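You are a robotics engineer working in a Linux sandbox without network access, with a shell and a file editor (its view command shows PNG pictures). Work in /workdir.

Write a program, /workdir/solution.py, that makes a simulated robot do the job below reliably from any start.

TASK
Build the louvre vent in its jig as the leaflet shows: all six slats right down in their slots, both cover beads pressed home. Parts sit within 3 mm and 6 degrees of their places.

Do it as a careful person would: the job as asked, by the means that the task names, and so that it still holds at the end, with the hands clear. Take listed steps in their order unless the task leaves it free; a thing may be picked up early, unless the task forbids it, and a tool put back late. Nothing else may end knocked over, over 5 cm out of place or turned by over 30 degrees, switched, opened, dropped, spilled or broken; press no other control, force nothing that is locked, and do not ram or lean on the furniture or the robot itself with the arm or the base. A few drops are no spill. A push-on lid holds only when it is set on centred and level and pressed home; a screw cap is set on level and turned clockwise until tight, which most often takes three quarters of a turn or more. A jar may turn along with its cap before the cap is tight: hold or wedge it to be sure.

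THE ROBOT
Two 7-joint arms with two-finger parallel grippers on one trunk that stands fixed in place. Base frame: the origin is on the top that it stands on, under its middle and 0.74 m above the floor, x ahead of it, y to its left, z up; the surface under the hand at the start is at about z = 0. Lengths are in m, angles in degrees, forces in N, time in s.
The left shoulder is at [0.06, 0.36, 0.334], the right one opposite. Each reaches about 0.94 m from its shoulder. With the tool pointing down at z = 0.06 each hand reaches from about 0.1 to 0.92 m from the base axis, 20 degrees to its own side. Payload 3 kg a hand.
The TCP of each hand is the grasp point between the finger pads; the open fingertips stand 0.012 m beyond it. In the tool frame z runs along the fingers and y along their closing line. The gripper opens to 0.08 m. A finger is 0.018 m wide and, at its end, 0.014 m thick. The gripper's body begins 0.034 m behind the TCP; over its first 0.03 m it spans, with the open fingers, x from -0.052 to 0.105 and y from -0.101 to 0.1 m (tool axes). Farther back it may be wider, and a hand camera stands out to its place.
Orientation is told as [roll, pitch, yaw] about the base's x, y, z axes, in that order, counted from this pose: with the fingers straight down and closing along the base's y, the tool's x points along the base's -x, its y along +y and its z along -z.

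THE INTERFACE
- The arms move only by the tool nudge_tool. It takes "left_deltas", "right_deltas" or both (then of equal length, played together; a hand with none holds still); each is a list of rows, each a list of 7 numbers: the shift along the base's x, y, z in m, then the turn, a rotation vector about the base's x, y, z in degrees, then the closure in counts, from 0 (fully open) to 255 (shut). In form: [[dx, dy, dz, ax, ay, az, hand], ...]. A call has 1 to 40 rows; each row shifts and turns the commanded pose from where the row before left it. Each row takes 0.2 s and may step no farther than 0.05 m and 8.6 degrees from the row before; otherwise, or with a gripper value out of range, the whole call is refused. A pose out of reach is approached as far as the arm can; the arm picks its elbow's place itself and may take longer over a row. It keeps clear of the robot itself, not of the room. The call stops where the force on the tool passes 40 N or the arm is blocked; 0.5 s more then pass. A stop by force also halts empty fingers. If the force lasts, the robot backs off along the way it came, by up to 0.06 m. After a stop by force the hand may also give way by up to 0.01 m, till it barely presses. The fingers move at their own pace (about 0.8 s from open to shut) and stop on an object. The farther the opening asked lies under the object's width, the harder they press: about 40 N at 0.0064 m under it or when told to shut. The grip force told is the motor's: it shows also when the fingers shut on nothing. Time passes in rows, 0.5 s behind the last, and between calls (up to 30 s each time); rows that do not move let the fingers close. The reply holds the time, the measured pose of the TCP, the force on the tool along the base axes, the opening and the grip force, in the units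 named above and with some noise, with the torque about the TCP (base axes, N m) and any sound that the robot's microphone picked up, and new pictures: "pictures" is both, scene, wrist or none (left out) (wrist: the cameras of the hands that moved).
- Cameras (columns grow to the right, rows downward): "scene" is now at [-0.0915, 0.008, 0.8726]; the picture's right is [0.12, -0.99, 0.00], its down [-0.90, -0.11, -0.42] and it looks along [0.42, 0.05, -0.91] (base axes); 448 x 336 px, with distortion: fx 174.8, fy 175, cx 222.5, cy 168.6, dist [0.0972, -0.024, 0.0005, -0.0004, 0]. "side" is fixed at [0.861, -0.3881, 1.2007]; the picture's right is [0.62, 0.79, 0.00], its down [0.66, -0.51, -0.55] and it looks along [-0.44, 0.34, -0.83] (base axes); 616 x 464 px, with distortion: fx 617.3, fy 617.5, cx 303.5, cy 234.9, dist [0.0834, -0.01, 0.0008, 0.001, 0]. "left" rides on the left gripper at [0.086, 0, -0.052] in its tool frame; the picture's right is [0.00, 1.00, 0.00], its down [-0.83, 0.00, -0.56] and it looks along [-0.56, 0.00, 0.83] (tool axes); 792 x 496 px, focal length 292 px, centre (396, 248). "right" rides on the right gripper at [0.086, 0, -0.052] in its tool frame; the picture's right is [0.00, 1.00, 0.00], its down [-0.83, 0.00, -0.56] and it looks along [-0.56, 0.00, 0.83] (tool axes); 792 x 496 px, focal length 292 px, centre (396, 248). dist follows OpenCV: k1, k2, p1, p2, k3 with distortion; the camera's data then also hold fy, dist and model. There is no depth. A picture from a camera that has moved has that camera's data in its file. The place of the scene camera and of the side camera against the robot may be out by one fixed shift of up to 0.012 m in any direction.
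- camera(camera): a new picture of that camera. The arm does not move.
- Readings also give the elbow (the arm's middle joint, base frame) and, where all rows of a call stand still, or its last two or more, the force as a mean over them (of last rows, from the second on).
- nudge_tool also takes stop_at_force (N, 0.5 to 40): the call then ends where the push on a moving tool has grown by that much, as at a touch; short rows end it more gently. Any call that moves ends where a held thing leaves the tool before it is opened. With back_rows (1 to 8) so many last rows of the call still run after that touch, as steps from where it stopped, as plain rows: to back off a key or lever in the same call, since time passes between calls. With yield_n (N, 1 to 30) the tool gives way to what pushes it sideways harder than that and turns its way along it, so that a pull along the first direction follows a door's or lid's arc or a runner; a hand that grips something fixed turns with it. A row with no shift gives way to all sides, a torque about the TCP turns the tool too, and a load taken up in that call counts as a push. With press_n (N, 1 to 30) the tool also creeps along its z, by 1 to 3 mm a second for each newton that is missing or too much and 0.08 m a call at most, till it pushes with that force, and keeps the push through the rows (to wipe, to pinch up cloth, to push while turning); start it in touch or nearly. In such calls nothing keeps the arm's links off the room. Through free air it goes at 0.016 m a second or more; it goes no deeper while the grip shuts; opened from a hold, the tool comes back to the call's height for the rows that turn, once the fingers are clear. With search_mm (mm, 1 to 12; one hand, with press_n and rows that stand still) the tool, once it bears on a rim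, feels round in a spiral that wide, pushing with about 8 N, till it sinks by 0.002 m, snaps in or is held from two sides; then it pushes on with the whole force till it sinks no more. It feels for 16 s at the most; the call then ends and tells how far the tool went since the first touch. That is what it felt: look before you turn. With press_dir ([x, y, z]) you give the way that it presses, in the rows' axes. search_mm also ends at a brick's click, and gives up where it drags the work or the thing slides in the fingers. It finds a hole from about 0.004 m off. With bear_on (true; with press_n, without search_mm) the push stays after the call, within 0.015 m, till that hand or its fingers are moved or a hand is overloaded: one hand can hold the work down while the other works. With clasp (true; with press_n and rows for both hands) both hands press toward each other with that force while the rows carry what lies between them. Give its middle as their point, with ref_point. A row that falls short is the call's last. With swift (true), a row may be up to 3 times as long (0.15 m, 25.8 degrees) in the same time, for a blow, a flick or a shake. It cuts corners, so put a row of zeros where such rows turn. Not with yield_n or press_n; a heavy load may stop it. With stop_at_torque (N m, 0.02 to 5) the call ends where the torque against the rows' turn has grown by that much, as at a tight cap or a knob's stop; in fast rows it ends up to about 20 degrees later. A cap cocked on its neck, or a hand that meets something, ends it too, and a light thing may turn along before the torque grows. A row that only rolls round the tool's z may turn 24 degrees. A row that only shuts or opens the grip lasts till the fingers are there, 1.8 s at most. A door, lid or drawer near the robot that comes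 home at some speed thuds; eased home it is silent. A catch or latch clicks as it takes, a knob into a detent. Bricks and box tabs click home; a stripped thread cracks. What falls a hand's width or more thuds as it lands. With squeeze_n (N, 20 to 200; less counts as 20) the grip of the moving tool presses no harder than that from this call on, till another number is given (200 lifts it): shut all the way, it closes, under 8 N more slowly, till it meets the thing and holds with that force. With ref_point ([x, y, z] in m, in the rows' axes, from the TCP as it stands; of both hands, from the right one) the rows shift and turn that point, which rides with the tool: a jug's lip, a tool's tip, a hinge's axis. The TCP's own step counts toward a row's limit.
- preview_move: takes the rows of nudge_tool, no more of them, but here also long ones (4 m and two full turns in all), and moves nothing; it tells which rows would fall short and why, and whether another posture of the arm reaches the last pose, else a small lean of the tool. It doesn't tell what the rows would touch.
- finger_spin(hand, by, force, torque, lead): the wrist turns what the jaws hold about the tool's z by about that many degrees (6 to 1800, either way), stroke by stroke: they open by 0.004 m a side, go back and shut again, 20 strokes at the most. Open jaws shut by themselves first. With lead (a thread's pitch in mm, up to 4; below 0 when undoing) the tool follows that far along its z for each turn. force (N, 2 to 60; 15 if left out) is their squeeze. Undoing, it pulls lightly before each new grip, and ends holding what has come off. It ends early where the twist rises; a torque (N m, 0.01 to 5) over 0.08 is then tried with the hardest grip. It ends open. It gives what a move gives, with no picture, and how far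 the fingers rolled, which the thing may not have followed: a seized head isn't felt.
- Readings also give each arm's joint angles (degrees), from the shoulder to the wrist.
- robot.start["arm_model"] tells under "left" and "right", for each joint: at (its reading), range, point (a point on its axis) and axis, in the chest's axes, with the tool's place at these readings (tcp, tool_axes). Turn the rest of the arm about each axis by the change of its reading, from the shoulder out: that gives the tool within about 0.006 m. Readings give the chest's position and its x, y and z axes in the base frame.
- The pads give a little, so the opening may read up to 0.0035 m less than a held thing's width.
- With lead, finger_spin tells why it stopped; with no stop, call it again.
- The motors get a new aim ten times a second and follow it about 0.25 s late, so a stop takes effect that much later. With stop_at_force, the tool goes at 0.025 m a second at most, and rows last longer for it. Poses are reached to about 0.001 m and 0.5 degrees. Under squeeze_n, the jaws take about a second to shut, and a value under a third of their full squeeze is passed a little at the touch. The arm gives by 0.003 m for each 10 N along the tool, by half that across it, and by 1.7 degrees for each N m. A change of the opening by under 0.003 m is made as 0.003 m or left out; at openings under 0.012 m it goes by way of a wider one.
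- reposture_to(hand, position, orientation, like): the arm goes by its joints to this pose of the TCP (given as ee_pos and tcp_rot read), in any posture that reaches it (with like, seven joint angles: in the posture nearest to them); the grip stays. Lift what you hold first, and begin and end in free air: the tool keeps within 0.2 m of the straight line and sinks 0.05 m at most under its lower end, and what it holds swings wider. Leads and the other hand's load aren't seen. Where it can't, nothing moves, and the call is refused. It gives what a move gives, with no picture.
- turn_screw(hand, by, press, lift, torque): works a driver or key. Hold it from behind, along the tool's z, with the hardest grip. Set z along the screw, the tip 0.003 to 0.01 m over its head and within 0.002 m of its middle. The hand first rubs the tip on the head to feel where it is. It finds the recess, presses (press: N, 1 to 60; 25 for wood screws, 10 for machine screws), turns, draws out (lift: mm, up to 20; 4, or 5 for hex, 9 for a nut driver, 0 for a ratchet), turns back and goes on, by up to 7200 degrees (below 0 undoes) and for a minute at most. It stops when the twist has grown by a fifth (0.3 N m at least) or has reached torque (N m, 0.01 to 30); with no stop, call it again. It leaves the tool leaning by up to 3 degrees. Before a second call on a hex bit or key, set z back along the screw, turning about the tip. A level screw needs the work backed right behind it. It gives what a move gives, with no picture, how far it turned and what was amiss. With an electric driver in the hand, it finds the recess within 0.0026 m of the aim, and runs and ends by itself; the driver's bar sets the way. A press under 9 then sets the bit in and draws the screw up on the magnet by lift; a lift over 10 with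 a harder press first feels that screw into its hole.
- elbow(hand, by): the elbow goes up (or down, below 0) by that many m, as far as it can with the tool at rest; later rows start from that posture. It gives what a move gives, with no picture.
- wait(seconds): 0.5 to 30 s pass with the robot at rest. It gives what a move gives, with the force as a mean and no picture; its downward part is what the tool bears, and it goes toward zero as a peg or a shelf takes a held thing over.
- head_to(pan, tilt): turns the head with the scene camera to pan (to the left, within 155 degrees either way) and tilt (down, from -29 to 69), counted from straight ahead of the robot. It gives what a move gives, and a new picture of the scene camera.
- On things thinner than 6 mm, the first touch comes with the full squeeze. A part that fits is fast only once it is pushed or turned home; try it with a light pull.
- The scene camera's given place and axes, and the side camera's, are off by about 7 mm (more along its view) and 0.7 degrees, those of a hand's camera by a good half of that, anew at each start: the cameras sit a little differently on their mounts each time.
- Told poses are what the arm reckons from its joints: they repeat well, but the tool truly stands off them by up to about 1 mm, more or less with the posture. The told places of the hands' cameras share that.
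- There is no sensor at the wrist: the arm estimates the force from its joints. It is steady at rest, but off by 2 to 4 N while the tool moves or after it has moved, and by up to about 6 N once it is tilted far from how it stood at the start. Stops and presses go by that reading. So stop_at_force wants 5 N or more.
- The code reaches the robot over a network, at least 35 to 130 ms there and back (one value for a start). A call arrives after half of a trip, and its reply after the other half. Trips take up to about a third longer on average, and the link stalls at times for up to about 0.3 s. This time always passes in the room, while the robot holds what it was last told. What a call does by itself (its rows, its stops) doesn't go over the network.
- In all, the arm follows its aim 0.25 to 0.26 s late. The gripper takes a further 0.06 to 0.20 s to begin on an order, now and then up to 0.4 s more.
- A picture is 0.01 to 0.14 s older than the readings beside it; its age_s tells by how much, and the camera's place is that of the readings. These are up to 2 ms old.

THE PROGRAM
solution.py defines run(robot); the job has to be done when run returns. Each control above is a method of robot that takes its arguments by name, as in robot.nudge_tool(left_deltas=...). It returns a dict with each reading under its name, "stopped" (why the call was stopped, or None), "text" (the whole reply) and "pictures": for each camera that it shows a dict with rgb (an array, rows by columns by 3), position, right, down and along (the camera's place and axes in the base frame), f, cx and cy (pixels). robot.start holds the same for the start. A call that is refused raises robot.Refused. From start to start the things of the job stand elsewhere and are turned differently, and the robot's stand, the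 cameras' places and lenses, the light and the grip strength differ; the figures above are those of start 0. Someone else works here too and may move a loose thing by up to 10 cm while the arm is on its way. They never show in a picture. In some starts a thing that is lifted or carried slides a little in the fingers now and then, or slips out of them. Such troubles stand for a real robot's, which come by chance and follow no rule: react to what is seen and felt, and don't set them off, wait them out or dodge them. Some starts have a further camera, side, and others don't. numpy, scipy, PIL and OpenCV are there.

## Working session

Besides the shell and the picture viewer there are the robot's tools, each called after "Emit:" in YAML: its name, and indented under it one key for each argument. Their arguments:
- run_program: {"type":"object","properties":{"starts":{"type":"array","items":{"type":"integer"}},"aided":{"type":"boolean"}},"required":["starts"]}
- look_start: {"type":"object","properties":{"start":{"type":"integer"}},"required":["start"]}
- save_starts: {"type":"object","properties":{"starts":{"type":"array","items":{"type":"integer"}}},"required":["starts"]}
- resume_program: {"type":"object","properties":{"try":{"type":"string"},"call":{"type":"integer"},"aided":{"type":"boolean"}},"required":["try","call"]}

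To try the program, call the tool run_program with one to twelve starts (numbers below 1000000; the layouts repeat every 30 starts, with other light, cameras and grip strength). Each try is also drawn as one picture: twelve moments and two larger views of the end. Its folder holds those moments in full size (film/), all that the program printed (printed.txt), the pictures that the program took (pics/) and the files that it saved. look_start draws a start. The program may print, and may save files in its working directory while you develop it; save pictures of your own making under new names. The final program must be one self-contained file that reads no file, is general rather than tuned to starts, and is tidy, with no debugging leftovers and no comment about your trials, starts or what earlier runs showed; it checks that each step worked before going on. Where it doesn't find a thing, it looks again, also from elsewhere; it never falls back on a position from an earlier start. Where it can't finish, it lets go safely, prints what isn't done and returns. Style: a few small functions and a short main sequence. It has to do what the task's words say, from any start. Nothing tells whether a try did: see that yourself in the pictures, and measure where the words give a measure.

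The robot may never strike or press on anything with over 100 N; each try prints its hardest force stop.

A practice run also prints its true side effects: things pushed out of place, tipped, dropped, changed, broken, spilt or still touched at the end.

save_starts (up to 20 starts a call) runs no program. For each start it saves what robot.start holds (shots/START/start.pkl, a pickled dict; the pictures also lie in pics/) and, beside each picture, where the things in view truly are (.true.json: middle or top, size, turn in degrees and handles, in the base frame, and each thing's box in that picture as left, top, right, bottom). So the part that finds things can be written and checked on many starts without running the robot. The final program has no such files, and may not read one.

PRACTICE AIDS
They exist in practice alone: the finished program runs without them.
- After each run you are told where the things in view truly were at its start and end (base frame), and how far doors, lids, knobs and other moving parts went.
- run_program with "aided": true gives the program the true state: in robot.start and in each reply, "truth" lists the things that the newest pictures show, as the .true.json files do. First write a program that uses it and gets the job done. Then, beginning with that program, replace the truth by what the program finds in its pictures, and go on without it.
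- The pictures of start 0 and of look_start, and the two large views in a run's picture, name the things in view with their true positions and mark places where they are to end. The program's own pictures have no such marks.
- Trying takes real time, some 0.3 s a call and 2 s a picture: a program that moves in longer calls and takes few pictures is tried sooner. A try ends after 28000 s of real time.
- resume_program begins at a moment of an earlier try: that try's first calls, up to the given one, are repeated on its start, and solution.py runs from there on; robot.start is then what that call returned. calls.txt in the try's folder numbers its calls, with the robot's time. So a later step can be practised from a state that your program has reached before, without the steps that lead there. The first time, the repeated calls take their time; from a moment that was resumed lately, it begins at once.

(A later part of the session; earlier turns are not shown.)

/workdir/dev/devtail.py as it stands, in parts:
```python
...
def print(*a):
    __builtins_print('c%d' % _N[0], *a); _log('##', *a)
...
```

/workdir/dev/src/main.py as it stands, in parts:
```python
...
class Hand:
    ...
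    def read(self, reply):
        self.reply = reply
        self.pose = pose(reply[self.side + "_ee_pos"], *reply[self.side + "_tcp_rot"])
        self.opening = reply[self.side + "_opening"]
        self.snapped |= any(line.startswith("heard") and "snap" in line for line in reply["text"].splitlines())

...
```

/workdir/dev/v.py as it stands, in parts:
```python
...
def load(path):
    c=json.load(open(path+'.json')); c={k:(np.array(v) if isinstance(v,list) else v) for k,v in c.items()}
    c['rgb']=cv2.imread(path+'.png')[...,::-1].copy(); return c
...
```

```bash
cd /workdir/dev; sed -n 1,420p src/main.py
```

```text
"""Builds the louvre vent: six slats into the frame's sloping slots, then a cover bead onto each rail."""
import contextlib
import itertools

import cv2
import numpy as np
from scipy.optimize import least_squares
from scipy.spatial.transform import Rotation

# The kit, in metres. The frame's origin is the middle of its top face, its slots slope down toward +y.
# Slats and beads have their origin in the middle, x along their length and y across the faces that are gripped.
FRAME_TOP = 0.056
FRAME_OUTER, FRAME_INNER = (0.089, 0.118), (0.059, 0.099)
SLOTS = 0.0567 - 0.029 * np.arange(6)
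SLOT_MOUTH, SLOT_DEPTH = 0.00935, 0.007
HOLE, HOLE_RADIUS = (0.074, 0.085), 0.00315
BOARD_TOP = -0.036
RACK_TOP, NOTCH_DEPTH, INNER_NOTCH = BOARD_TOP + 0.015, 0.012, 0.195

CELL = 0.002


def pose(at=(0, 0, 0), roll=0, pitch=0, yaw=0):
    m = np.eye(4)
    m[:3, :3] = Rotation.from_euler("xyz", [roll, pitch, yaw], degrees=True).as_matrix()
    m[:3, 3] = at
    return m


def shifted(m, by):
    """The pose moved by six numbers: mm along and degrees about its own axes."""
    step = pose(np.asarray(by[:3]) / 1000)
    step[:3, :3] = Rotation.from_rotvec(by[3:], degrees=True).as_matrix()
    return m @ step


def offset(a, b):
    """The six numbers that shift pose a to pose b."""
    d = np.linalg.inv(a) @ b
    return np.r_[d[:3, 3] * 1000, Rotation.from_matrix(d[:3, :3]).as_rotvec(degrees=True)]


def apply(m, points):
    return np.asarray(points) @ m[:3, :3].T + m[:3, 3]


def raised(m, height):
    return pose((0, 0, height)) @ m


def heading(m):
    return np.degrees(np.arctan2(m[1, 0], m[0, 0]))


def level(m, toward=0):
    """The pose set level, and turned end for end if that brings its yaw nearer to toward."""
    return pose(m[:3, 3], yaw=toward + (heading(m) - toward + 90) % 180 - 90)


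class View:
    """A hand camera's picture; mount is the correction to the camera's told place."""

    def __init__(self, picture, mount):
        colour = cv2.GaussianBlur(picture["rgb"].astype(np.float32), (0, 0), 0.7)
        red, _, blue = colour.transpose(2, 0, 1)
        self.shade = np.log(cv2.GaussianBlur(colour, (0, 0), 0.7) + 20)
        self.wood = red - 0.7 * blue
        self.tint = (red - blue) / (red + blue + 150)
        self.told = pose(picture["position"])
        axes = np.column_stack([picture[k] for k in ("right", "down", "along")])
        self.told[:3, :3] = Rotation.from_matrix(axes).as_matrix()
        self.lens = np.array([[picture["f"], 0, picture["cx"] - 0.5], [0, picture["f"], picture["cy"] - 0.5], [0, 0, 1]])
        self.finger_row = picture["cy"] + 0.21 * picture["f"]
        self.mount = mount

    def matrix(self, body):
        return self.lens @ (np.linalg.inv(shifted(self.told, self.mount)) @ body)[:3]

    def project(self, body, points):
        m = self.matrix(body)
        p = points @ m[:, :3].T + m[:, 3]
        return p[:, :2] / np.maximum(p[:, 2:], 1e-3)

    def on_plane(self, image, plane, cells):
        """The image as it falls on the plane, so many cells to each side of its origin; rows run along x."""
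        grid = np.array([[0, CELL, -cells * CELL], [CELL, 0, -cells * CELL], [0, 0, 0], [0, 0, 1]])
        return cv2.warpPerspective(image, self.matrix(plane) @ grid, (2 * cells + 1,) * 2,
                                   flags=cv2.INTER_LINEAR | cv2.WARP_INVERSE_MAP, borderMode=cv2.BORDER_REPLICATE)


def along_edges(edges, spacing, least):
    """Points along straight edges, at least so many on each, and the edges' directions."""
    points, directions = [], []
    for a, b in np.asarray(edges, float):
        length = np.linalg.norm(b - a)
        if length > 0.0025:
            inset, n = min(spacing / length, 1 / 3), max(least, int(length / spacing))
            points += [a + (b - a) * t for t in np.linspace(inset, 1 - inset, n)]
            directions += [(b - a) / length] * n
    return np.array(points), np.array(directions)


def frame_outline():
    """The edges of the frame's top face, each with the wood on its left as seen from above."""
    (ox, oy), (ix, iy), half = FRAME_OUTER, FRAME_INNER, SLOT_MOUTH / 2
    rail = [p for y in SLOTS for p in ((ix, y + half), (ix + SLOT_DEPTH, y + half), (ix + SLOT_DEPTH, y - half), (ix, y - half))]
    rail = [(ix, iy)] + rail + [(ix, -iy)]
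    loops = [[(ox, oy), (-ox, oy), (-ox, -oy), (ox, -oy)], rail + [(-x, y) for x, y in rail[::-1]]]
    points, directions = along_edges([((*a, 0), (*b, 0)) for loop in loops for a, b in zip(loop, loop[1:] + loop[:1])], 0.004, 2)
    a = np.linspace(0, 2 * np.pi, 12, endpoint=False)
    ring, tangents = np.c_[np.cos(a), np.sin(a), 0 * a], np.c_[np.sin(a), -np.cos(a), 0 * a]
    holes = [HOLE_RADIUS * ring + (sx * HOLE[0], sy * HOLE[1], 0) for sx in (-1, 1) for sy in (-1, 1)]
    return np.vstack([points] + holes), np.vstack([directions] + [tangents] * 4)


class Frame:
    half = (*FRAME_OUTER, 0)
    edges = frame_outline()

    def outline(self, view, body):
        return self.edges


class Part:
    """A wooden box with chamfered edges; rest is the height of its middle in the rack."""

    def __init__(self, name, half, chamfer, rest):
        self.name, self.half, self.rest = name, np.array(half), rest
        self.corners = np.array([(self.half - chamfer * (1 - face)) * signs
                                 for face in np.eye(3) for signs in itertools.product((-1, 1), repeat=3)])

    def rolled(self, quarters):
        """Its half sizes after so many quarter turns about its length."""
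        return self.half[[0, 2, 1]] if quarters % 2 else self.half

    def outline(self, view, body):
        hull = cv2.convexHull(view.project(body, self.corners).astype(np.float32), clockwise=True, returnPoints=False)[:, 0]
        return along_edges(np.stack([self.corners[hull], self.corners[np.roll(hull, -1)]], 1), 0.003, 6)


FRAME = Frame()
SLAT = Part("slat", (0.0655, 0.003, 0.020), 0.0015, RACK_TOP - NOTCH_DEPTH + 0.020)
BEAD = Part("bead", (0.118, 0.015, 0.0055), 0.0005, RACK_TOP + 0.0055)


def find_edges(view, shape, body, reach):
    """For the outline's points in sight: where the wood ends within reach pixels of each, and whether it does."""
    points, directions = shape.outline(view, body)
    at = view.project(body, points)
    tangent = view.project(body, points + 1e-4 * directions) - at
    tangent /= np.linalg.norm(tangent, axis=1, keepdims=True) + 1e-9
    normal = tangent[:, ::-1] * (-1, 1)
    steps = np.arange(-reach - 1, reach + 1.1, 0.5)
    lines = at[:, None] + steps[:, None] * normal[:, None]
    profile = sum(cv2.remap(view.wood, (lines + k * tangent[:, None]).astype(np.float32), None, cv2.INTER_LINEAR,
                            borderMode=cv2.BORDER_REPLICATE) for k in (-1.5, 0, 1.5)) / 3
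    drop = profile[:, :-2] - profile[:, 2:]
    best = np.argmax(drop[:, 1:-1], axis=1)
    before, peak, after = (drop[np.arange(len(at)), best + k] for k in range(3))
    found = steps[best + 2] + 0.25 * (before - after) / np.minimum(before - 2 * peak + after, -1e-6)
    seen = np.all((at > 4) & (at < (view.wood.shape[1] - 5, view.finger_row)), axis=1)
    sharp = (peak > 3) & (peak >= before) & (peak >= after)
    return points[seen], normal[seen], (at + found[:, None] * normal)[seen], sharp[seen]


def fit(views, shape, guess, slack, reaches=(8, 4, 2, 2), calibrate=False):
    """Lays the shape's outline on the edges in the pictures. Gives its pose and the share of the outline that is borne out.

    slack is how far the guess may be off (mm, degrees). With calibrate, the views' common mount is fitted too.
    """
    x = np.r_[np.zeros(6), views[0].mount if calibrate else []]
    scale = np.r_[slack, [4, 4, 8, 0.5, 0.5, 0.5]][:len(x)]

    def misses(x):
        if calibrate:
            views[0].mount[:] = x[6:]
        body = shifted(guess, x[:6])
        return np.concatenate([((v.project(body, p) - at) * n).sum(1)[ok] for v, (p, n, at, ok) in zip(views, edges)])

    for reach in reaches:
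        edges = [find_edges(v, shape, shifted(guess, x[:6]), reach) for v in views]
        soft = reach / 4
        x = least_squares(lambda x: np.r_[0.4 * np.arctan(misses(x) / soft), x / scale], x, x_scale=scale, max_nfev=12).x
    return shifted(guess, x[:6]), np.sum(np.abs(misses(x)) < 1) / max(sum(len(e[0]) for e in edges), 20)


def both_ends_seen(view, part, body):
    """Whether the wood in the picture ends where the part should, which tells it from longer things and bears out its distance."""
    points, normal, at, sharp = find_edges(view, part, body, 2)
    axis = np.subtract(*view.project(body, 0.01 * np.array([(1, 0, 0), (-1, 0, 0)])))
    close = sharp & (np.abs(((view.project(body, points) - at) * normal).sum(1)) < 1.5)
    ends = [end * normal @ axis > 0.8 * np.linalg.norm(axis) for end in (-1, 1)]
    return all(np.sum(close & end) >= max(3, 0.4 * np.sum(end)) for end in ends)


def summits(score, least):
    return np.argwhere((score == cv2.dilate(score, np.ones((15, 15)))) & (score > least))


def strongest(peaks, half, around, reach):
    """Those of the scored poses that lie within reach of around and not on top of a better one, best first."""
    found = []
    for _, peak in sorted(peaks, key=lambda p: -p[0]):
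        apart = all(np.any(np.abs(offset(f, peak)[:2]) > 1000 * np.array(half[:2]) + 20) for f in found)
        if apart and np.all(np.abs(offset(around, peak)[:2]) < 1000 * np.array(reach)):
            found.append(peak)
    return found


def search(view, half, around, reach, yaws, count=1):
    """The poses within reach (x, y) of around, at its height, where a wooden rectangle of this half size stands out most."""
    rim, margin = 3, 9
    hx, hy = (int(round(h / CELL)) for h in half[:2])
    n, pad = int(max(reach) / CELL), max(hx, hy) + margin
    cuts = np.linspace(-hx, hx, 5).astype(int)

    def mean(x0, x1, y0, y1):
        (x0, x1), (y0, y1) = sorted((x0, x1)), sorted((y0, y1))
        s = [sums[pad + i:pad + i + 2 * n + 1, pad + j:pad + j + 2 * n + 1] for i in (x0, x1) for j in (y0, y1)]
        return (s[0] - s[1] - s[2] + s[3]) / ((x1 - x0) * (y1 - y0))

    peaks = []
    for yaw in yaws:
        plane = around @ pose(yaw=yaw)
        sums = cv2.integral(view.on_plane(view.tint, plane, n + pad))
        sides = [mean(s * (hx - rim), s * hx, -hy, hy) - mean(s * hx, s * (hx + margin), -hy, hy) for s in (-1, 1)]
        sides += [mean(a, b, s * (hy - rim), s * hy) - mean(a, b, s * hy, s * (hy + margin)) for s in (-1, 1) for a, b in zip(cuts, cuts[1:])]
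        score = (np.min(sides, 0) + 0.5 * np.mean(sides, 0)).astype(np.float32)
        peaks += [(score[i, j], plane @ pose(((i - n - 0.5) * CELL, (j - n - 0.5) * CELL, 0))) for i, j in summits(score, 0.04)]
    return strongest(peaks, half, around, reach)[:count]


def evidence(views, plane, cells):
    """How well the views agree, cell by cell, that the plane holds an edge along x, an edge along y, or plain wood."""
    def of(view):
        image = view.on_plane(view.shade, plane, cells)
        slopes = (cv2.blur(cv2.Sobel(image, -1, 1, 0, ksize=1), (1, 7)), cv2.blur(cv2.Sobel(image, -1, 0, 1, ksize=1), (3, 1)))
        along, across = (cv2.dilate(np.minimum(4 * np.abs(slope).max(2), 1), np.ones((3, 3))) for slope in slopes)
        return along, across, np.minimum(-along, np.clip(5 * (image[..., 0] - image[..., 2]), 0, 1) - 1)

    return np.mean([of(view) for view in views], 0)


def survey(views, half, around, reach):
    """The poses of wooden faces of this half size that lie, level or aslant, on or a little above the plane around."""
    hx, hy, layer = *half[:2], 2 * CELL
    n, pad, layers = int(max(reach) / CELL), int(hx / CELL) + 3, 17
    marks = [[(x * hx, y * hy, 0) for x in np.linspace(-0.85, 0.85, 8) for y in (-1, 1)],
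             [(x * hx, y * hy, 0) for x in (-1, 1) for y in (-0.6, 0, 0.6)],
             [(x * hx, y * hy, 0) for x in np.linspace(-0.8, 0.8, 5) for y in (-0.55, 0, 0.55)]]
    slants = [pose((0, 0, k * layer), roll, np.degrees(np.arcsin(rise / hx)))
              for k in range(1, 13) for roll in range(-60, 61, 15) for rise in (-0.02, -0.01, 0, 0.01, 0.02)]
    slants = [(slant, [np.round(apply(slant, m) / (CELL, CELL, layer)).astype(int) for m in marks]) for slant in slants]
    slants = [(slant, cells) for slant, cells in slants if all(0 <= k < layers for k in np.vstack(cells)[:, 2])]
    peaks = []
    for yaw in np.arange(-90, 90, 0.2 / hx):
        plane = around @ pose(yaw=yaw)
        volume = np.array([evidence(views, raised(plane, k * layer), n + pad) for k in range(layers)])
        scores = np.array([sum(weight * sum(volume[k, kind, pad + i:, pad + j:][:2 * n + 1, :2 * n + 1] for i, j, k in cells[kind])
                               for kind, weight in enumerate((1 / 24, 1 / 18, 1 / 15))) for _, cells in slants])
        peaks += [(scores[:, i, j].max(), plane @ pose(((i - n) * CELL, (j - n) * CELL, 0)) @ slants[scores[:, i, j].argmax()][0])
                  for i, j in summits(scores.max(0), 0.4)]
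    return strongest(peaks, half, around, reach)[:6]


def guesses(views, part, around):
    """Where a loose part may be: first what stands out from the board, flat or on edge, then what the views agree on."""
    reach, flat = (0.1, 0.13), int(part.half[2] > part.half[1])
    for quarters, top in ((flat, 0.023), (1 - flat, 2 * max(part.half[1:]) + 0.005)):
        half = part.rolled(quarters)
        for face in search(views[-1], half, raised(around, top), reach, np.arange(-90, 90, 0.2 / half[0]), count=2):
            yield face @ pose((0, 0, -half[2]), roll=90 * quarters)
    for face in survey(views, part.rolled(flat), around, reach):
        yield face @ pose((0, 0, -min(part.half)), roll=90 * flat)


def pick_out(views, part, around, taken):
    """The pose of a loose part near around and away from the taken points, or None."""
    best, best_support = None, 0.5
    for guess in guesses(views, part, around):
        body, support = fit(views, part, guess, [6, 7, 7, 8, 4, 4])
        whole = sum(both_ends_seen(view, part, body) for view in views) >= 2
        if whole and support > best_support and np.linalg.norm(taken - body[:3, 3], axis=1).min() > 0.008:
            best, best_support = body, support
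        if best_support > 0.85:
            break
    return best


def dowel_contrast(views, bead):
    """How much stands out at the dowels' places on the bead's top side."""
    lines = np.array([[(end * HOLE[1] + x, 0, BEAD.half[2] + 0.005) for x in np.linspace(-0.008, 0.008, 17)] for end in (-1, 1)])
    profiles = [cv2.remap(view.shade, np.array([view.project(bead, line) for line in lines], np.float32), None, cv2.INTER_LINEAR) for view in views]
    return np.median(np.ptp(np.mean(profiles, 3), axis=2))


SLAT_GRIP, BEAD_GRIP = pose((0, 0, 0.023), pitch=17), pose((0, 0, 0.0115), pitch=20)
FINGERTIPS = pose((0, 0, 0.0146), pitch=10)
CAMERA = (-0.086, 0, 0.052)
END_GRIP = 0.047
TRIES = 6


class Trouble(Exception):
    """A step has not worked out."""


class Hand:
    """An arm with its gripper and camera, and the frame's pose as this arm has measured it."""

    def __init__(self, robot, side):
        self.robot, self.side, self.sign = robot, side, 1 if side == "left" else -1
        self.partner, self.frame, self.mount = None, None, np.zeros(6)
        self.closure = 0
        self.held_width, self.safe_place = 0, None
        self.snapped = False
        self.read(robot.start)
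        self.aim = self.pose

    def read(self, reply):
        self.reply = reply
        self.pose = pose(reply[self.side + "_ee_pos"], *reply[self.side + "_tcp_rot"])
        self.opening = reply[self.side + "_opening"]
        self.snapped |= any(line.startswith("heard") and "snap" in line for line in reply["text"].splitlines())

    def send(self, rows, **options):
        """Plays the rows and tells whether something stopped them."""
        self.read(self.robot.nudge_tool(**{self.side + "_deltas": [[*map(float, r), self.closure] for r in rows]}, **options))
        if self.reply["stopped"]:
            self.aim = self.pose
        if self.held_width and self.opening < self.held_width / 2:
            self.held_width = 0
            raise Trouble("the part slipped out of the fingers")
        return bool(self.reply["stopped"])

    def rest(self, rows=1, **options):
        return self.send([[0] * 6] * rows, **options)

    def step(self, target, pace=0.04, rest=0, **options):
        """One straight move. It counts from the commanded pose, round which the measured one scatters, in whole tenths of a mm."""
        shift = target[:3, 3] - self.aim[:3, 3]
        turn = Rotation.from_matrix(target[:3, :3] @ self.aim[:3, :3].T).as_rotvec(degrees=True)
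        n = int(min(36, max(np.linalg.norm(shift) / pace, np.linalg.norm(turn) / 8) + 1))
        rows = np.diff(np.c_[np.linspace(0, shift, n + 1).round(4), np.linspace(0, turn, n + 1).round(2)], axis=0)
        stopped = self.send([*rows] + [[0] * 6] * rest, **options)
        self.aim = self.pose if stopped or self.miss(target) > 1.5 else shifted(target, 0.25 * offset(target, self.pose))
        return stopped

    def miss(self, target):
        """How far (mm) the tool, or a point a few cm from it, is off the target."""
        d = offset(self.pose, target)
        return max(np.linalg.norm(d[:3]), np.linalg.norm(d[3:]))

    def move(self, target, **options):
        for _ in range(3):
            if self.step(target, **options):
                raise Trouble(f"the {self.side} hand was stopped on its way")
            if self.miss(target) < 1.5:
                return
        if self.miss(target) > 3:
            raise Trouble(f"the {self.side} hand does not reach its aim")

    def rise(self, height):
        self.move(raised(self.aim, height), pace=0.01)

    def view(self):
        self.rest(2, pictures="wrist")
        return View(self.reply["pictures"][self.side], self.mount)

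    def view_from(self, target):
        self.move(target, rest=2, pictures="wrist")
        return View(self.reply["pictures"][self.side], self.mount)

    def look(self, spot, distance):
        """A picture from this far along the spot's z, with the spot well clear of the fingers."""
        return self.view_from(spot @ pose((0, 0, distance), pitch=21) @ np.linalg.inv(pose(CAMERA)))

    def spot(self, x=0, y=0, z=0):
        """A level pose, counted from the frame, with y toward this hand's side."""
        return level(self.frame) @ pose((x, y * self.sign, z))

    def shut(self, width=0):
        """Shuts the fingers and tells whether they have met a part of this width."""
        self.closure = 255
        self.rest()
        self.held_width = width if width and 0.85 * width - 0.003 < self.opening < width + 0.004 else 0
        return self.held_width > 0

    def let_go(self):
        self.held_width, self.closure = 0, int(255 * max(0, 1 - (self.opening + 0.015) / 0.08))
        self.rest()

    def grasp(self, target, width, way=pose((0, 0, 0.04))):
        """Comes in along the way with open fingers, and shuts them on a part of this width."""
        self.closure = int(255 * (1 - (width + 0.02) / 0.08))
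        self.move(way @ target, rest=2)
        self.step(target, pace=0.004, stop_at_force=10)
        if self.miss(target) > 5 or not self.shut(width):
            self.let_go()
            self.move(way @ self.aim, pace=0.01)
            raise Trouble("the fingers did not close on the part")

    def take(self, part, grip, width):
        """Picks up the part and gives the hand's pose against it; the pads settle it across its width."""
        self.grasp(part @ grip, width)
        self.safe_place = self.pose
        self.rise(0.065)
        return shifted(grip, offset(part @ grip, self.safe_place) * (1, 0, 1, 0, 1, 0))

    def set_down(self):
        """Lowers what is held to its safe place, feeling a little to each side for a notch."""
        self.move(raised(self.safe_place, 0.065))
        for aside in (0, 0.002, -0.002, 0):
            place = pose((0, aside, -0.001)) @ self.safe_place
            self.move(raised(place, 0.021), pace=0.01)
            self.step(place, pace=0.002, stop_at_force=6)
            if self.miss(place) < 9:
                break
        self.let_go()
        self.rise(0.065)
```

```bash
cd /workdir/dev; sed -n 421,1100p src/main.py
```

```text
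    def withdraw(self):
        """Gets clear of the work, and takes what is held to a safe place."""
        with contextlib.suppress(Trouble):
            self.step(raised(self.pose, max(0.02, FRAME_TOP + 0.07 - self.pose[2, 3])), pace=0.01)
            if self.held_width:
                self.set_down()

    def park(self):
        """Goes up and out to its own side, and back to the posture of the start if the elbow has wandered."""
        home = pose((0.42, 0.44 * self.sign, 0.34), pitch=17)
        if self.miss(home) > 10:
            self.step(raised(self.pose, max(0, 0.27 - self.pose[2, 3])))
            self.step(home)
            joints, first = (reply[self.side + "_joint angles"] for reply in (self.reply, self.robot.start))
            if abs(joints[2] - first[2]) > 40:
                with contextlib.suppress(self.robot.Refused):
                    self.read(self.robot.reposture_to(hand=self.side, position=home[:3, 3].tolist(), orientation=[0, 17, 0], like=list(first)))
                    self.aim = self.pose


def find_frame(hand):
    for place in ((0.35, 0), (0.35, 0.2 * hand.sign), (0.35, -0.2 * hand.sign), (0.5, 0)):
        around = pose((*place, FRAME_TOP))
        for rough in search(hand.look(around, 0.38), FRAME.half, around, (0.15, 0.3), range(-90, 90, 3), count=2):
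            view = hand.look(rough, 0.32)
            for guess in search(view, FRAME.half, rough, (0.03, 0.03), range(-4, 5)):
                fits = [fit([view], FRAME, guess @ pose(yaw=yaw), [8, 8, 12, 0.3, 0.3, 2], (12, 8, 4, 2, 2)) for yaw in (0, 180)]
                frame, support = max(fits, key=lambda f: f[1])
                if support > 0.6:
                    return frame, view
    raise Trouble("the frame is not to be seen")


def calibrate(hand):
    """Finds the frame, and how the hand's camera sits on its mount, from views turned and tilted about the frame."""
    def refit():
        flat = pose((*frame[:2, 3], FRAME_TOP), yaw=heading(frame))
        return fit(views, FRAME, flat, [8, 8, 1, 0.1, 0.1, 2], (14, 8, 4, 2, 2), calibrate=True)

    hand.mount[:] = 0
    frame, view = find_frame(hand)
    views, s = [view], hand.sign
    frame, support = refit()
    for turn in (pose((0, 0.12 * s, 0.02)), pose((0, 0, 0.02), yaw=-30 * s), pose(yaw=-90 * s), pose(roll=28)):
        views.append(hand.look(level(frame) @ turn, 0.2))
        frame, support = refit()
    if support < 0.6:
        raise Trouble(f"the {hand.side} camera's views of the frame do not agree")
    hand.frame = frame


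def refresh(hand, view):
    """Follows the frame, which has some play in its jig."""
    frame, support = fit([view], FRAME, hand.frame, [2, 2, 1, 0.03, 0.03, 0.5], (12, 6, 3, 2))
    if support > 0.35:
        hand.frame = frame


def find_slat(hand):
    """The nearest slat that stands upright in or on this hand's rack, or None."""
    around = hand.spot(0, 0.25, SLAT.rest + 0.018)
    for distance in (0.2, 0.3):
        found = search(hand.look(around, distance), SLAT.half, around, (0.04, 0.1), range(-9, 10, 3), count=4)
        for rough in sorted(found, key=lambda g: abs(offset(hand.frame, g)[1])):
            view = hand.look(rough, 0.175)
            for guess, lift in itertools.product(search(view, SLAT.half, rough, (0.04, 0.016), range(-3, 4)), (0, NOTCH_DEPTH)):
                slat, support = fit([view], SLAT, raised(guess, lift - 0.018), [8, 3, 1, 0.5, 0.3, 2])
                if support > 0.45 and both_ends_seen(view, SLAT, slat):
                    return slat
    return None


def slat_in_slot(frame, slot, proud=0):
    return frame @ pose((0, SLOTS[slot], 0), roll=45) @ pose((0, 0, proud - 0.0238))


def slat_at_mouth(frame, slot, back):
    """A slat leaning less than its slot, back by this much from where its edge wedges in the slot's mouth."""
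    lean = 31
    skew = np.radians(45 - lean)
    wedge = 0.0015 + (SLOT_MOUTH * np.sqrt(0.5) - 2 * SLAT.half[1] * np.cos(skew)) / np.sin(skew)
    lip = np.array([0, SLOTS[slot] + SLOT_MOUTH / 2, 0]) + back * np.sqrt(0.5) * np.array([0, -1, 1])
    return frame @ pose(lip, roll=lean) @ pose((0, -SLAT.half[1], SLAT.half[2] - wedge))


def facing(m):
    """The pose of a part, turned end for end if its x points back at the robot."""
    return m if m[0, 0] > 0 else m @ pose(yaw=180)


def look_at_slot(hand, slot):
    """How far the slat in the slot stands proud at its higher end, or None if the slot is empty."""
    view = hand.look(level(hand.frame @ pose((0, SLOTS[slot], 0))), 0.18)
    refresh(hand, view)
    guesses = [slat_in_slot(hand.frame, slot, proud) for proud in np.arange(0, 0.036, 0.004)]
    slat, support = max((fit([view], SLAT, guess, [0.1, 0.1, 3, 0.1, 2, 0.1], (4, 2, 2)) for guess in guesses), key=lambda f: f[1])
    off = offset(guesses[0], slat)
    return off[2] / 1000 + SLAT.half[0] * abs(np.radians(off[4])) if support > 0.25 else None


def insert_slat(hand, slot):
    """Sets a slat's lower edge in the slot's mouth and lets it slide down."""
    def at(back, aside=0):
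        return pose((aside, 0.0004, 0)) @ facing(slat_at_mouth(hand.frame, slot, back)) @ grip

    slat = find_slat(hand)
    if slat is None:
        raise Trouble("no upright slat is to be seen")
    grip = hand.take(raised(level(slat @ pose((0, 0, 0.018))), -0.018), SLAT_GRIP, 2 * SLAT.half[1])
    view = hand.view_from(pose((0.014, 0, 0.012)) @ at(0.016) @ pose(pitch=3))
    refresh(hand, view)
    slat, _ = fit([view], SLAT, hand.pose @ np.linalg.inv(grip), [0.1, 2, 0.7, 0.3, 0.1, 0.3], (10, 5, 2, 2))
    grip = np.linalg.inv(slat) @ hand.pose
    for back, aside in ((0.016, 0), (0.011, -0.0012), (0.011, 0.0012)):
        hand.move(at(back, aside), pace=0.02)
        hand.step(at(0, aside), pace=0.001, stop_at_force=6)
        if hand.miss(at(0, aside)) < 4.5:
            hand.let_go()
            hand.rest(2)
            if not hand.shut(2 * SLAT.half[1]):
                return hand.rise(0.03)
    hand.move(at(0.016), pace=0.004)
    raise Trouble("the slat does not enter its slot")


def push_slat(hand, slot, proud):
    """Pushes the slat down along its slot with the shut fingertips."""
    top = pose((0, 0.003, SLAT.half[2] + 0.001))
    start, end = (level(slat_in_slot(hand.frame, slot, p) @ top) @ FINGERTIPS for p in (proud + 0.01, -0.002))
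    hand.shut()
    hand.move(raised(start, 0.02))
    hand.move(start, pace=0.01)
    hand.step(end, pace=0.0015, stop_at_force=10)
    hand.rise(0.03)


def fit_slat(hand, slot):
    proud = look_at_slot(hand, slot)
    if proud is None:
        insert_slat(hand, slot)
        proud = look_at_slot(hand, slot)
    if proud is not None and proud > 0.0018:
        push_slat(hand, slot, proud)
        proud = look_at_slot(hand, slot)
    if proud is None or proud > 0.0018:
        raise Trouble("the slat is not down in its slot")


def find_lying(hand, part, places):
    """A part that lies loose near one of these level poses on the board, or None."""
    homes = np.array([slat_in_slot(hand.frame, slot)[:3, 3] for slot in range(len(SLOTS))])
    for around in places:
        views = [hand.look(around @ pose((0, aside, 0)), 0.27) for aside in (0.08, -0.08, 0)]
        for score, face in survey(views, part.half, around, (0.1, 0.13)):
            body, support = fit(views, part, face @ pose((0, 0, -part.half[2])), [6, 6, 6, 8, 4, 3])
            whole = sum(both_ends_seen(view, part, body) for view in views) >= 2
            if whole and score + support > 1.05 and np.linalg.norm(homes - body[:3, 3], axis=1).min() > 0.008:
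                return facing(body)
    return None


def way_out(hand, slat):
    """How far along x a lying slat has to slide for a finger to fit between its far end and the frame or the bead."""
    x, y, z = offset(hand.spot(), slat)[:3] / 1000
    if z < -0.01 and FRAME_OUTER[1] < abs(y) < INNER_NOTCH - 0.02:
        return FRAME_OUTER[0] + 0.012 - END_GRIP - x
    return BEAD.half[0] + 0.012 - END_GRIP - x if abs(y) > 0.31 else 0


def draw_out(hand, slat, way):
    """Slides a lying slat along x by the fingertips on its face."""
    touch = level(slat @ pose((0.035, 0, LYING_SLAT.half[2]))) @ FINGERTIPS
    lowest = pose((*touch[:2, 3], FRAME_TOP + BOARD_TOP + 0.014)) @ pose(yaw=heading(touch), pitch=10)
    hand.shut()
    hand.move(raised(touch, 0.03))
    if hand.step(lowest, pace=0.002, stop_at_force=9):
        hand.step(pose((way, 0, 0)) @ hand.pose, pace=0.003, press_n=8, press_dir=[0, 0, -1])
    hand.rise(0.06)


def stand_up(hand, slat):
    """Takes a lying slat by its edges at one end. The other hand takes it over by its faces and stands it in the rack."""
    end, other = -1 if slat[2, 0] < -0.15 else 1, hand.partner
    edges = apply(slat, [(end * END_GRIP, side * LYING_SLAT.half[1], 0) for side in (-1, 1)])
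    target = pose((*edges.mean(0)[:2], edges[:, 2].min() + 0.011), pitch=10, yaw=heading(slat))
    grip = hand.take(slat, np.linalg.inv(slat) @ target, 2 * LYING_SLAT.half[1])
    offered = pose((hand.frame[0, 3] + 0.07, 0, 0.17), roll=-45 * hand.sign)
    hand.move(offered @ grip)
    upright, other_grip = offered @ pose(roll=90 * hand.sign), pose((-end * END_GRIP, 0, 0.012), pitch=20 if end < 0 else 0)
    other.move(upright @ pose((0, 0, 0.15)) @ other_grip)
    other.grasp(upright @ other_grip, 2 * SLAT.half[1], way=pose(0.05 * upright[:3, 2]))
    other.safe_place = other.spot(0, -INNER_NOTCH, SLAT_REST) @ other_grip
    hand.let_go()
    hand.move(hand.aim @ pose((0, 0, 0.1)), pace=0.02)
    hand.park()
    other.set_down()
    other.park()


def recover_slat(hand):
    """Brings a fallen slat back to the rack: at once from the frame, from elsewhere when the rack is empty and leaves room."""
    places = [(0, 0.14), (0, 0.28), (0, 0), (-0.08, 0.18), (0.08, 0.18)] if find_slat(hand) is None else [(0, 0)]
    places = [hand.spot(x, y, BOARD_TOP) for x, y in places]
    for _ in range(TRIES):
        slat = find_lying(hand, LYING_SLAT, places)
        if slat is None:
            return
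        way = way_out(hand, slat)
        if way <= 0:
            return stand_up(hand, slat)
        draw_out(hand, slat, way + 0.006)
        places.insert(0, pose((slat[0, 3] + way, slat[1, 3], FRAME_TOP + BOARD_TOP)))


def find_bead(hand):
    for y, distance in ((0.33, 0.3), (0.33, 0.38), (0.15, 0.35)):
        around = hand.spot(0, y, BEAD_REST + 0.004)
        for guess in search(hand.look(around, distance), BEAD.half, around, (0.11, 0.16), range(-90, 90, 2), count=2):
            views = [hand.look(guess @ pose((0, aside, 0)), 0.28) for aside in (0.1, -0.1, 0)]
            rests = [pose((0, 0, -0.004))] + [pose((0, 0, -0.0085), roll=s * BEAD_TIPPED) for s in (-1, 1)]
            bead, support = max((fit(views, BEAD, guess @ rest, [4, 4, 2, 2, 1, 2]) for rest in rests), key=lambda f: f[1])
            if support > 0.85:
                return bead
    raise Trouble("no loose bead is to be seen")


def bead_on_rail(hand, rail):
    return level(hand.frame @ pose((rail * HOLE[0], 0, BEAD.half[2]), yaw=90), -90 * hand.sign)


def place_bead(hand, rail):
    """Sets a bead on the rail with both dowels in their holes."""
    def held(view):
        return fit([view], BEAD, hand.pose @ np.linalg.inv(grip), [0.1, 2, 3, 0.1, 2, 1], (10, 5, 2, 2))[0]

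    grip = hand.take(level(find_bead(hand)), BEAD_GRIP, 2 * BEAD.half[1])
    hand.move(hand.spot(0, 0.12, 0.06) @ grip)
    hand.snapped = False
    for _ in range(3):
        view = hand.view_from(raised(bead_on_rail(hand, rail), 0.028) @ grip @ pose(pitch=3))
        refresh(hand, view)
        grip = np.linalg.inv(held(view)) @ hand.pose
        home = bead_on_rail(hand, rail)
        hand.move(raised(home, 0.013) @ grip, pace=0.02)
        hand.step(raised(home, 0.002) @ grip, pace=0.001, stop_at_force=5)
        if offset(home, hand.pose @ np.linalg.inv(grip))[2] > 3.5:
            hand.rest(5, press_n=8, press_dir=[0, 0, -1], search_mm=3)
        off = offset(home, held(hand.view()))
        if hand.snapped or off[2] + 1000 * HOLE[1] * abs(np.radians(off[4])) < 5:
            hand.let_go()
            return hand.rise(0.035)
        hand.rise(0.012)
    raise Trouble("the bead's dowels do not find their holes")


def press_bead(hand, rail):
    """Presses on the bead's middle with the shut fingertips until it snaps home."""
    touch = bead_on_rail(hand, rail) @ pose((0, 0, BEAD.half[2])) @ FINGERTIPS
    hand.shut()
    hand.move(raised(touch, 0.012))
    hand.step(raised(touch, -0.016), pace=0.001, stop_at_force=30)
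    hand.rise(0.035)
    if not hand.snapped:
        raise Trouble("the bead has not snapped home")


def attempt(step, hand, *args):
    """Runs a step with the other arm out of the way, and tells whether it has worked."""
    try:
        hand.partner.park()
        step(hand, *args)
        return True
    except (Trouble, hand.robot.Refused) as trouble:
        print(f"{step.__name__}: {trouble}")
        hand.partner.withdraw()
        hand.partner.park()
        hand.withdraw()
        return False


def keep_trying(step, hand, *args, remedy=None):
    for _ in range(TRIES):
        if attempt(step, hand, *args):
            return True
        if remedy:
            attempt(remedy, hand)
    return False


def run(robot):
    left, right = Hand(robot, "left"), Hand(robot, "right")
    left.partner, right.partner = right, left
    to_do = [(f"measuring with the {hand.side} hand", None, calibrate, hand) for hand in (right, left)]
    to_do += [(f"slat {slot + 1}", recover_slat, fit_slat, left if slot < 3 else right, slot) for slot in range(6)]
    for name, hand, rail in (("far", left, 1), ("near", right, -1)):
        to_do += [(f"placing the {name} bead", None, place_bead, hand, rail), (f"pressing the {name} bead", None, press_bead, hand, rail)]
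    right.park()
    while to_do and keep_trying(*to_do[0][2:], remedy=to_do[0][1]):
        to_do.pop(0)
    if to_do:
        print("Not done:", ", ".join(name for name, *_ in to_do))
    left.park()
    right.park()
```

```bash
cd /workdir/dev; cat t14.py; cat devtail.py; cat mk.sh exp5.py exp9.py exp7.py; cat ed.py; cat lg.sh; cat summ.py
```

```text
from tv import *
import pickle,re,main as V
from main import *
def beadsets(pat):
    for d in sorted(glob.glob('/workdir/runs/'+pat)):
        run=os.path.basename(d); cp=callpics(run); F=pickle.load(open(d+'/fits.pkl','rb')); seen=set(); last=None
        for f in F:
            if f['name']=='frame': fr=f['pose']
            if f['name']=='bead' and len(f['calls'])==3 and tuple(f['calls']) not in seen:
                seen.add(tuple(f['calls'])); g=f['guess']
                if last is not None and np.linalg.norm(last[:2,3]-g[:2,3])<.003: continue
                last=g
                yield run,f['calls'],[V.View(load(cp[c]),f['mount']) for c in f['calls']],g,fr
if __name__=='__main__':
  for i,(run,calls,vs,g,fr) in enumerate(beadsets(sys.argv[1])):
    if len(sys.argv)>2 and i%2!=int(sys.argv[2]): continue
    t0=time.time(); around=pose((*g[:2,3],.02),yaw=heading(g))
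    taken=V.apply(fr,[(s*.074,0,-.0055) for s in(-1,1)])
    b=V.pick_out(vs,BEAD,around,taken)
    if b is None: print(run[-3:],calls[0],'None',offset(level(fr),g).round(),'%.0fs'%(time.time()-t0)); continue
    if b[2,2]<0: b=b@pose(roll=180)
    print(run[-3:],calls[0],offset(level(fr),b)[:3].round(),V.Rotation.from_matrix(b[:3,:3]).as_euler('xyz',degrees=True).round(),'sup %.2f'%V.fit(vs,BEAD,b,[1]*6)[1],'dowel %.2f %.2f'%(V.dowel_contrast(vs,b),V.dowel_contrast(vs,b@pose(roll=180))),'%.0fs'%(time.time()-t0),flush=True)


# ---- dev instrumentation ----
import sys as _sys, time as _time, re as _re, pickle as _pickle, traceback as _tb
np.set_printoptions(suppress=True, linewidth=220, precision=2)
_LOG = open('log.txt', 'w'); _N = [0]; _T = [None]; _FITS = []
def _log(*a): __builtins_print(*a, file=_LOG); _LOG.flush()
__builtins_print = print
def print(*a):
    __builtins_print('c%d' % _N[0], *a); _log('##', *a)
class _Rob:
    def __init__(s, r): s.r = r; s.start = r.start; s.Refused = r.Refused
    def __getattr__(s, name):
        def call(**kw):
            o = getattr(s.r, name)(**kw); _N[0] += 1
            side = 'left' if 'left_deltas' in kw or kw.get('hand') == 'left' else 'right'
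            rows = kw.get(side + '_deltas', [[0] * 7])
            extra = [l for l in o['text'].split('\n') if l.startswith('heard') or 'went since' in l or 'short' in l]
            st = _re.sub(r'the force on the tool changed by as much.*', 'TOUCH', o['stopped'] or '')[:110]
            _log(_N[0], side[0], name[:5], 't%.0f' % o['time_s'], 'n%d g%d' % (len(rows), rows[-1][6]), ','.join(k[:5] for k in kw if 'deltas' not in k), (np.array(o[side + '_ee_pos']) * 1000).round(1), o[side + '_tcp_rot'],
                 'F', o[side + '_ft_force'], 'T', o[side + '_torque'], 'op%.1f' % (o[side + '_opening'] * 1000), np.round(o[side + '_joint angles']).astype(int), st, *extra)
            if o.get('truth'): _T[0] = o['truth']
            for p in o.get('pictures', {}).values(): p['call'] = _N[0]
            return o
        return call
_vi = View.__init__
def _vinit(s, picture, mount): _vi(s, picture, mount); s.call = picture.get('call')
View.__init__ = _vinit
_fit = fit
def fit(views, shape, guess, slack, *a, **k):
    m0 = views[0].mount.copy()
    p, sup = _fit(views, shape, guess, slack, *a, **k)
    name = getattr(shape, 'name', 'frame'); tr = ''
    c = [t for t in _T[0] or [] if t['name'] in ('louvre ' + name, 'cover ' + name)]
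    if c:
        t = min(c, key=lambda t: np.linalg.norm(t['centre'] - p[:3, 3])); q = apply(p, (0, 0, dict(frame=-.018, slat=0, bead=-.0045)[name]))
        tr = 'ERR %s true yaw %s tilt %s' % (((q - t['centre']) * 1000).round(1), t['yaw'], t['tilt'])
    _log('   fit', name, [v.call for v in views], 'sup %.2f' % sup, 'moved', offset(guess, p), 'at', (p[:3, 3] * 1000).round(1), Rotation.from_matrix(p[:3, :3]).as_euler('xyz', degrees=True).round(1), tr, ('mount %s' % views[0].mount) if k.get('calibrate') else '')
    _FITS.append(dict(calls=[v.call for v in views], name='lying_slat' if shape is LYING_SLAT else name, guess=guess.copy(), slack=slack, a=a, k=k, mount=m0, pose=p.copy(), sup=sup))
    return p, sup
_las = look_at_slot
def look_at_slot(hand, slot):
    global _log
    keep = _log; lines = []; _log = lambda *a: (lines.append(a) if a[0] == '   fit' and a[1] == 'slat' else keep(*a))
    try: r = _las(hand, slot)
    finally: _log = keep
    best = max(lines, key=lambda a: a[3])
    _log('   SLOT', slot, 'proud', None if r is None else round(r * 1000, 1), 'sups', ' '.join(a[3][4:] for a in lines), best[-2])
    return r
_search = search
_SEARCH = []
def search(view, *a, **k):
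    _SEARCH.append((view.call, view.mount.copy(), a, k)); _pickle.dump(_SEARCH, open('search.pkl', 'wb'))
    r = _search(view, *a, **k); _log('   search', view.call, [(p[:2, 3] * 1000).round().tolist() for p in r]); return r
_survey = survey
def survey(views, *a, **k):
    r = _survey(views, *a, **k); _log('   survey', [v.call for v in views], [(round(float(s), 2), (p[:3, 3] * 1000).round().tolist()) for s, p in r]); return r
_run = run
def run(robot):
    try: _run(_Rob(robot))
    except Exception: _log(_tb.format_exc()); raise
    finally: _pickle.dump(_FITS, open('fits.pkl', 'wb'))
#!/bin/bash
cd /workdir; cat dev/src/main.py dev/devtail.py > solution.py; python3 -c "import ast;ast.parse(open('solution.py').read())"


import os as _os, random as _random
_S = int(_os.getcwd().split('start')[-1]) if 'start' in _os.getcwd() else 0
_R = _random.Random(_S)
_DROP = {}
_send = Hand.send
def _dsend(self, rows, **o):
    left = _DROP.get(self.side)
    if self.held_width and left is not None:
        d = np.cumsum([np.linalg.norm(r[:3]) for r in rows])
        if d[-1] > left:
            k = int(np.argmax(d > left)); _DROP[self.side] = None
            wide = int(255 * (1 - (self.held_width + 0.02) / 0.08))
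            r = [[*map(float, x), 255 if i < k - 1 else wide] for i, x in enumerate(rows[:k + 3])]
            self.read(self.robot.nudge_tool(**{self.side + '_deltas': r})); self.aim = self.pose
            _log('   DROP')
            return _send(self, [[0] * 6])
        _DROP[self.side] = left - d[-1]
    return _send(self, rows, **o)
Hand.send = _dsend


_PLAN = {}
def _plan():
    k = _R.randrange(6); _PLAN['slat', k] = 0.03 + _R.uniform(0.0, 0.165 + 0.06 * (k % 3))
    for rail in (1, -1): _PLAN['bead', rail] = _R.uniform(0.02, 0.5)
_plan()
_ins, _pb = insert_slat, place_bead
def insert_slat(hand, slot):
    _DROP[hand.side] = _PLAN.pop(('slat', slot), None)
    try: return _ins(hand, slot)
    finally: _DROP[hand.side] = None
def place_bead(hand, rail):
    _DROP[hand.side] = _PLAN.pop(('bead', rail), None)
    try: return _pb(hand, rail)
    finally: _DROP[hand.side] = None


def _run(robot):
    left, right = Hand(robot, "left"), Hand(robot, "right")
    left.partner, right.partner = right, left
    right.park()
    for hand in (right, left): keep_trying(calibrate, hand)
    global find_slat
    keep = find_slat
    for hand in (left, right):
        find_slat = lambda hand: None
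        attempt(recover_slat, hand)
        _log('FOUND', keep(hand))
    left.park(); right.park()
P='/workdir/dev/src/main.py'
s=open(P).read()
def rep(a,b,n=1):
    global s
    assert s.count(a)>=1,a
    if n: assert s.count(a)==n,(a,s.count(a))
    s=s.replace(a,b); open(P,'w').write(s)
def fn(name,new):
    """replace a top-level function"""
    global s
    i=s.index('\ndef %s('%name)+1; j=s.find('\n\n\n',i); j=len(s)-1 if j<0 else j
    s=s[:i]+new.strip('\n')+s[j:] if new.strip() else s[:i]+s[j+3:]
    open(P,'w').write(s)
def meth(name,new):
    global s
    i=s.index('\n    def %s('%name)+1; j=min(x for x in (s.find('\n\n    def ',i),s.find('\n\n\n',i)) if x>0)
    s=s[:i]+new.strip('\n')+s[j:]
    open(P,'w').write(s)
#!/bin/bash
# lg.sh RUN from to : compact log
awk -v a=$2 -v b=${3:-99999} '/^[0-9]/{n=$1} n>=a && n<=b' /workdir/runs/$1/log.txt | sed -E 's/ nudge//; s/ T \[[^]]*\]//; s/ moved \[[^]]*\]//; s/ +/ /g; s/stopped in row/STOP/; s/\((left|right) hand\): //' | cut -c1-${W:-190}
"""summ.py RUNPREFIX: one line per start"""
import sys,glob,re
for d in sorted(glob.glob('/workdir/runs/%s_*'%sys.argv[1])):
    L=open(d+'/log.txt').read().split('\n'); out=[]; last='0'; prev=None
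    for i,l in enumerate(L):
        if l[:1].isdigit(): last=l.split()[0]
        if l.startswith('##'):
            t=l[3:].replace('the ','').replace(' is to be seen','').replace('part slipped out of fingers','slip')
            out.append('@'+last if t==prev else '['+t+' @'+last+']'); prev=t
        if 'DROP' in l: out.append('DROP')
        m=re.match(r'(\d+) . nudge \S+ n(\d+) g255 stop_ .*?(stopped in row (\d+))?( \(\w+ hand\): .*)?$',l)
        if m and re.search(r'op[45]\.',l) and m.group(4) and int(m.group(4))<int(m.group(2))-3: out.append('%s/%s'%(m.group(4) or '-',m.group(2)))
        if 'SLOT' in l and 'None' not in l: out.append('p'+l.split()[3]); prev=None
        if 'searc' in l and l[0].isdigit(): out.append('SEARCH')
        if 'press,press ' in l: out.append('drag')
        if ' repos ' in l: out.append('repos')
        if 'snap' in l and l[0].isdigit(): out.append('snap')
        if 'passed its limit' in l: out.append('LIMIT@'+last)
        if 'out of reach' in l: out.append('reach@'+last)
        if 'Traceback' in l: out.append('CRASH')
    print(d.split('/')[-1][-3:],' '.join(out))
```

```bash
cd /workdir; ls; ls dev; ps aux | grep python | head; sed -n '/^def find_lying/,$p' dev/src/main_v3.py | head -5
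```

```text
dev
pics
runs
shots
solution.py
start0
devtail.py
drops.py
ed.py
exp2.py
exp3.py
exp4.py
exp5.py
exp6.py
exp7.py
exp8.py
exp9.py
exp_tail.py
fit.png
fit.py
kin.py
leaf.png
lg.sh
lib.py
m_scene.png
m_side.png
mk.sh
mont.py
multi.py
pr.sh
rail.png
sheet.py
show.py
src
stats_tail.py
summ.py
t.png
t1.py
t10.py
t11.py
t12.py
t13.py
t14.py
t2.py
t3.py
t4.py
t5.py
t6.py
t7.py
t8.py
t9.py
tile.py
tv.py
v.py
zoom.py
zoom2.py
agent     6204  0.0  0.0   4320  2680 ?        S    00:58   0:00 grep python
def find_lying(hand, part, places):
    """A part that lies loose near one of these level poses on the board, or None."""
    homes = np.array([slat_in_slot(hand.frame, slot)[:3, 3] for slot in range(len(SLOTS))])
    for around in places:
        views = [hand.look(around @ pose((0, aside, 0)), 0.27) for aside in (0.08, -0.08, 0)]
```

```bash
cd /workdir; kill -- -$(cat /tmp/bash_jobs.1000/94b6e61190ec/pid); cat /tmp/a.txt /tmp/b.txt | tail -8; python3 - <<'E'
import glob,re
for d in sorted(glob.glob('runs/0*')):
    try: L=open(d+'/log.txt').read().split('\n')
    except: continue
    for i,l in enumerate(L):
        if l.startswith('##') and 'slipped' in l and not any('DROP' in x for x in L[max(0,i-3):i]):
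            prev=[x for x in L[max(0,i-12):i] if x[:1].isdigit()][-1]
            print(d[5:],l[3:16],re.sub(r' +',' ',prev)[:75])
E
cat shots/200/pics/*scene.true.json 2>/dev/null | python3 -c "
import json,sys
for t in json.load(sys.stdin): print(t if 'slat' not in str(t.get('name')) else '')" | cut -c1-260; ls shots/200 shots/200/pics
```

```text
153 191 None [-77.  -2. -18.   0.   0. -90.] 61s
153 202 [  3. 333. -25.] [31. -0.  0.] sup 0.97 dowel 0.32 0.05 61s
152 179 [ -2. 273. -16.] [ 2. -0. -0.] sup 0.92 dowel 0.05 0.04 0s
152 214 [  -1. -364.  -19.] [5. 0. 1.] sup 0.93 dowel 0.01 0.02 0s
152 231 None [ 79.   6. -19.  -0.  -0. -90.] 61s
152 254 None [ 79.   8. -19.  -0.  -0. -90.] 61s
152 267 None [ 79.   6. -19.  -0.  -0. -90.] 54s
153 131 [  1. 370. -19.] [-0. -0.  0.] sup 0.90 dowel 0.02 0.03 0s
015_start120 one: the part 60 l nudge t108 n11 g255 pictu [320.4 142.8 117.1] [22.3, 15.8, 6.3] F [-1.
021_start130 fit_slat: the 26 l nudge t56 n7 g255 pictu [370.2 101.1 117.3] [22.2, 17.4, 7.4] F [0.4, 
021_start130 fit_slat: the 98 r nudge t187 n7 g255 [ 361.1 -273.7 99.6] [0.0, 16.7, 0.1] F [1.0, 0.3, 
021_start132 fit_slat: the 103 r nudge t190 n7 g255 pictu [ 367.5 -140.4 120.6] [15.4, 17.9, 5.0] F [-
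026_start158 fit_slat: the 72 r nudge t142 n7 g255 [ 310.4 -175.7 106.4] [0.2, 16.8, 0.1] F [2.1, 0.6,
026_start163 place_bead: t 215 l nudge t489 n7 g255 [359.7 169.8 120.9] [0.4, 19.9, 0.1] F [1.5, 1.0, 
shots/200:
pics
start.pkl

shots/200/pics:
000_left.json
000_left.png
000_left.true.json
000_right.json
000_right.png
000_right.true.json
000_scene.json
000_scene.png
000_scene.true.json
000_side.json
000_side.png
000_side.true.jsonTraceback (most recent call last):
  File "<string>", line 3, in <module>
    for t in json.load(sys.stdin): print(t if 'slat' not in str(t.get('name')) else '')
                                                                ^^^^^
AttributeError: 'str' object has no attribute 'get'
```

```bash
cd /workdir; python3 -c "
import json,sys
d=json.load(open('shots/200/pics/000_side.true.json'))
print(d.keys())
for k,v in d.items():
    if isinstance(v,list):
        for t in v: print(str(t)[:330])
" | grep -v slat; for r in 015 016 017 018 019 020 021 022 023 024 025 026; do echo -n "$r:$(ls -d runs/${r}_* 2>/dev/null| wc -l) "; done; grep -l "leaves\|left the" runs/*/log.txt | head -20
```

```text
dict_keys(['time_s', 'things'])
{'name': 'cover bead', 'centre': [0.36, -0.25, 0.033], 'size': [0.236, 0.03, 0.02], 'yaw': 0.0, 'tilt': 0, 'foot_top_z': [0.023, 0.043], 'box': [301, 149, 389, 173]}
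{'name': 'cover bead', 'centre': [0.36, 0.49, 0.033], 'size': [0.236, 0.03, 0.02], 'yaw': 0.0, 'tilt': 0, 'foot_top_z': [0.023, 0.043], 'box': [136, 362, 284, 431]}
{'name': 'louvre vent leaflet', 'centre': [0.625, 0.147, 0.133], 'size': [0.42, 0.193, 0.265], 'yaw': -89.0, 'tilt': 0, 'foot_top_z': [0.0, 0.265], 'box': [53, 86, 258, 319]}
{'name': 'louvre frame', 'centre': [0.36, 0.12, 0.038], 'size': [0.236, 0.178, 0.036], 'yaw': -90.0, 'tilt': 0, 'foot_top_z': [0.02, 0.056], 'box': [231, 200, 351, 300]}
{'name': 'louvre vent kit board', 'centre': [0.36, 0.12, 0.018], 'size': [0.86, 0.265, 0.036], 'yaw': -90.0, 'tilt': 0, 'foot_top_z': [0.0, 0.036], 'box': [111, 148, 399, 474]}
015:12 016:1 017:1 018:2 019:1 020:1 021:12 022:12 023:1 024:1 025:1 026:8 runs/010_start101/log.txt
runs/010_start106/log.txt
runs/010_start107/log.txt
runs/010_start110/log.txt
runs/015_start120/log.txt
runs/021_start130/log.txt
runs/021_start132/log.txt
runs/022_start150/log.txt
runs/026_start158/log.txt
runs/026_start163/log.txt
```

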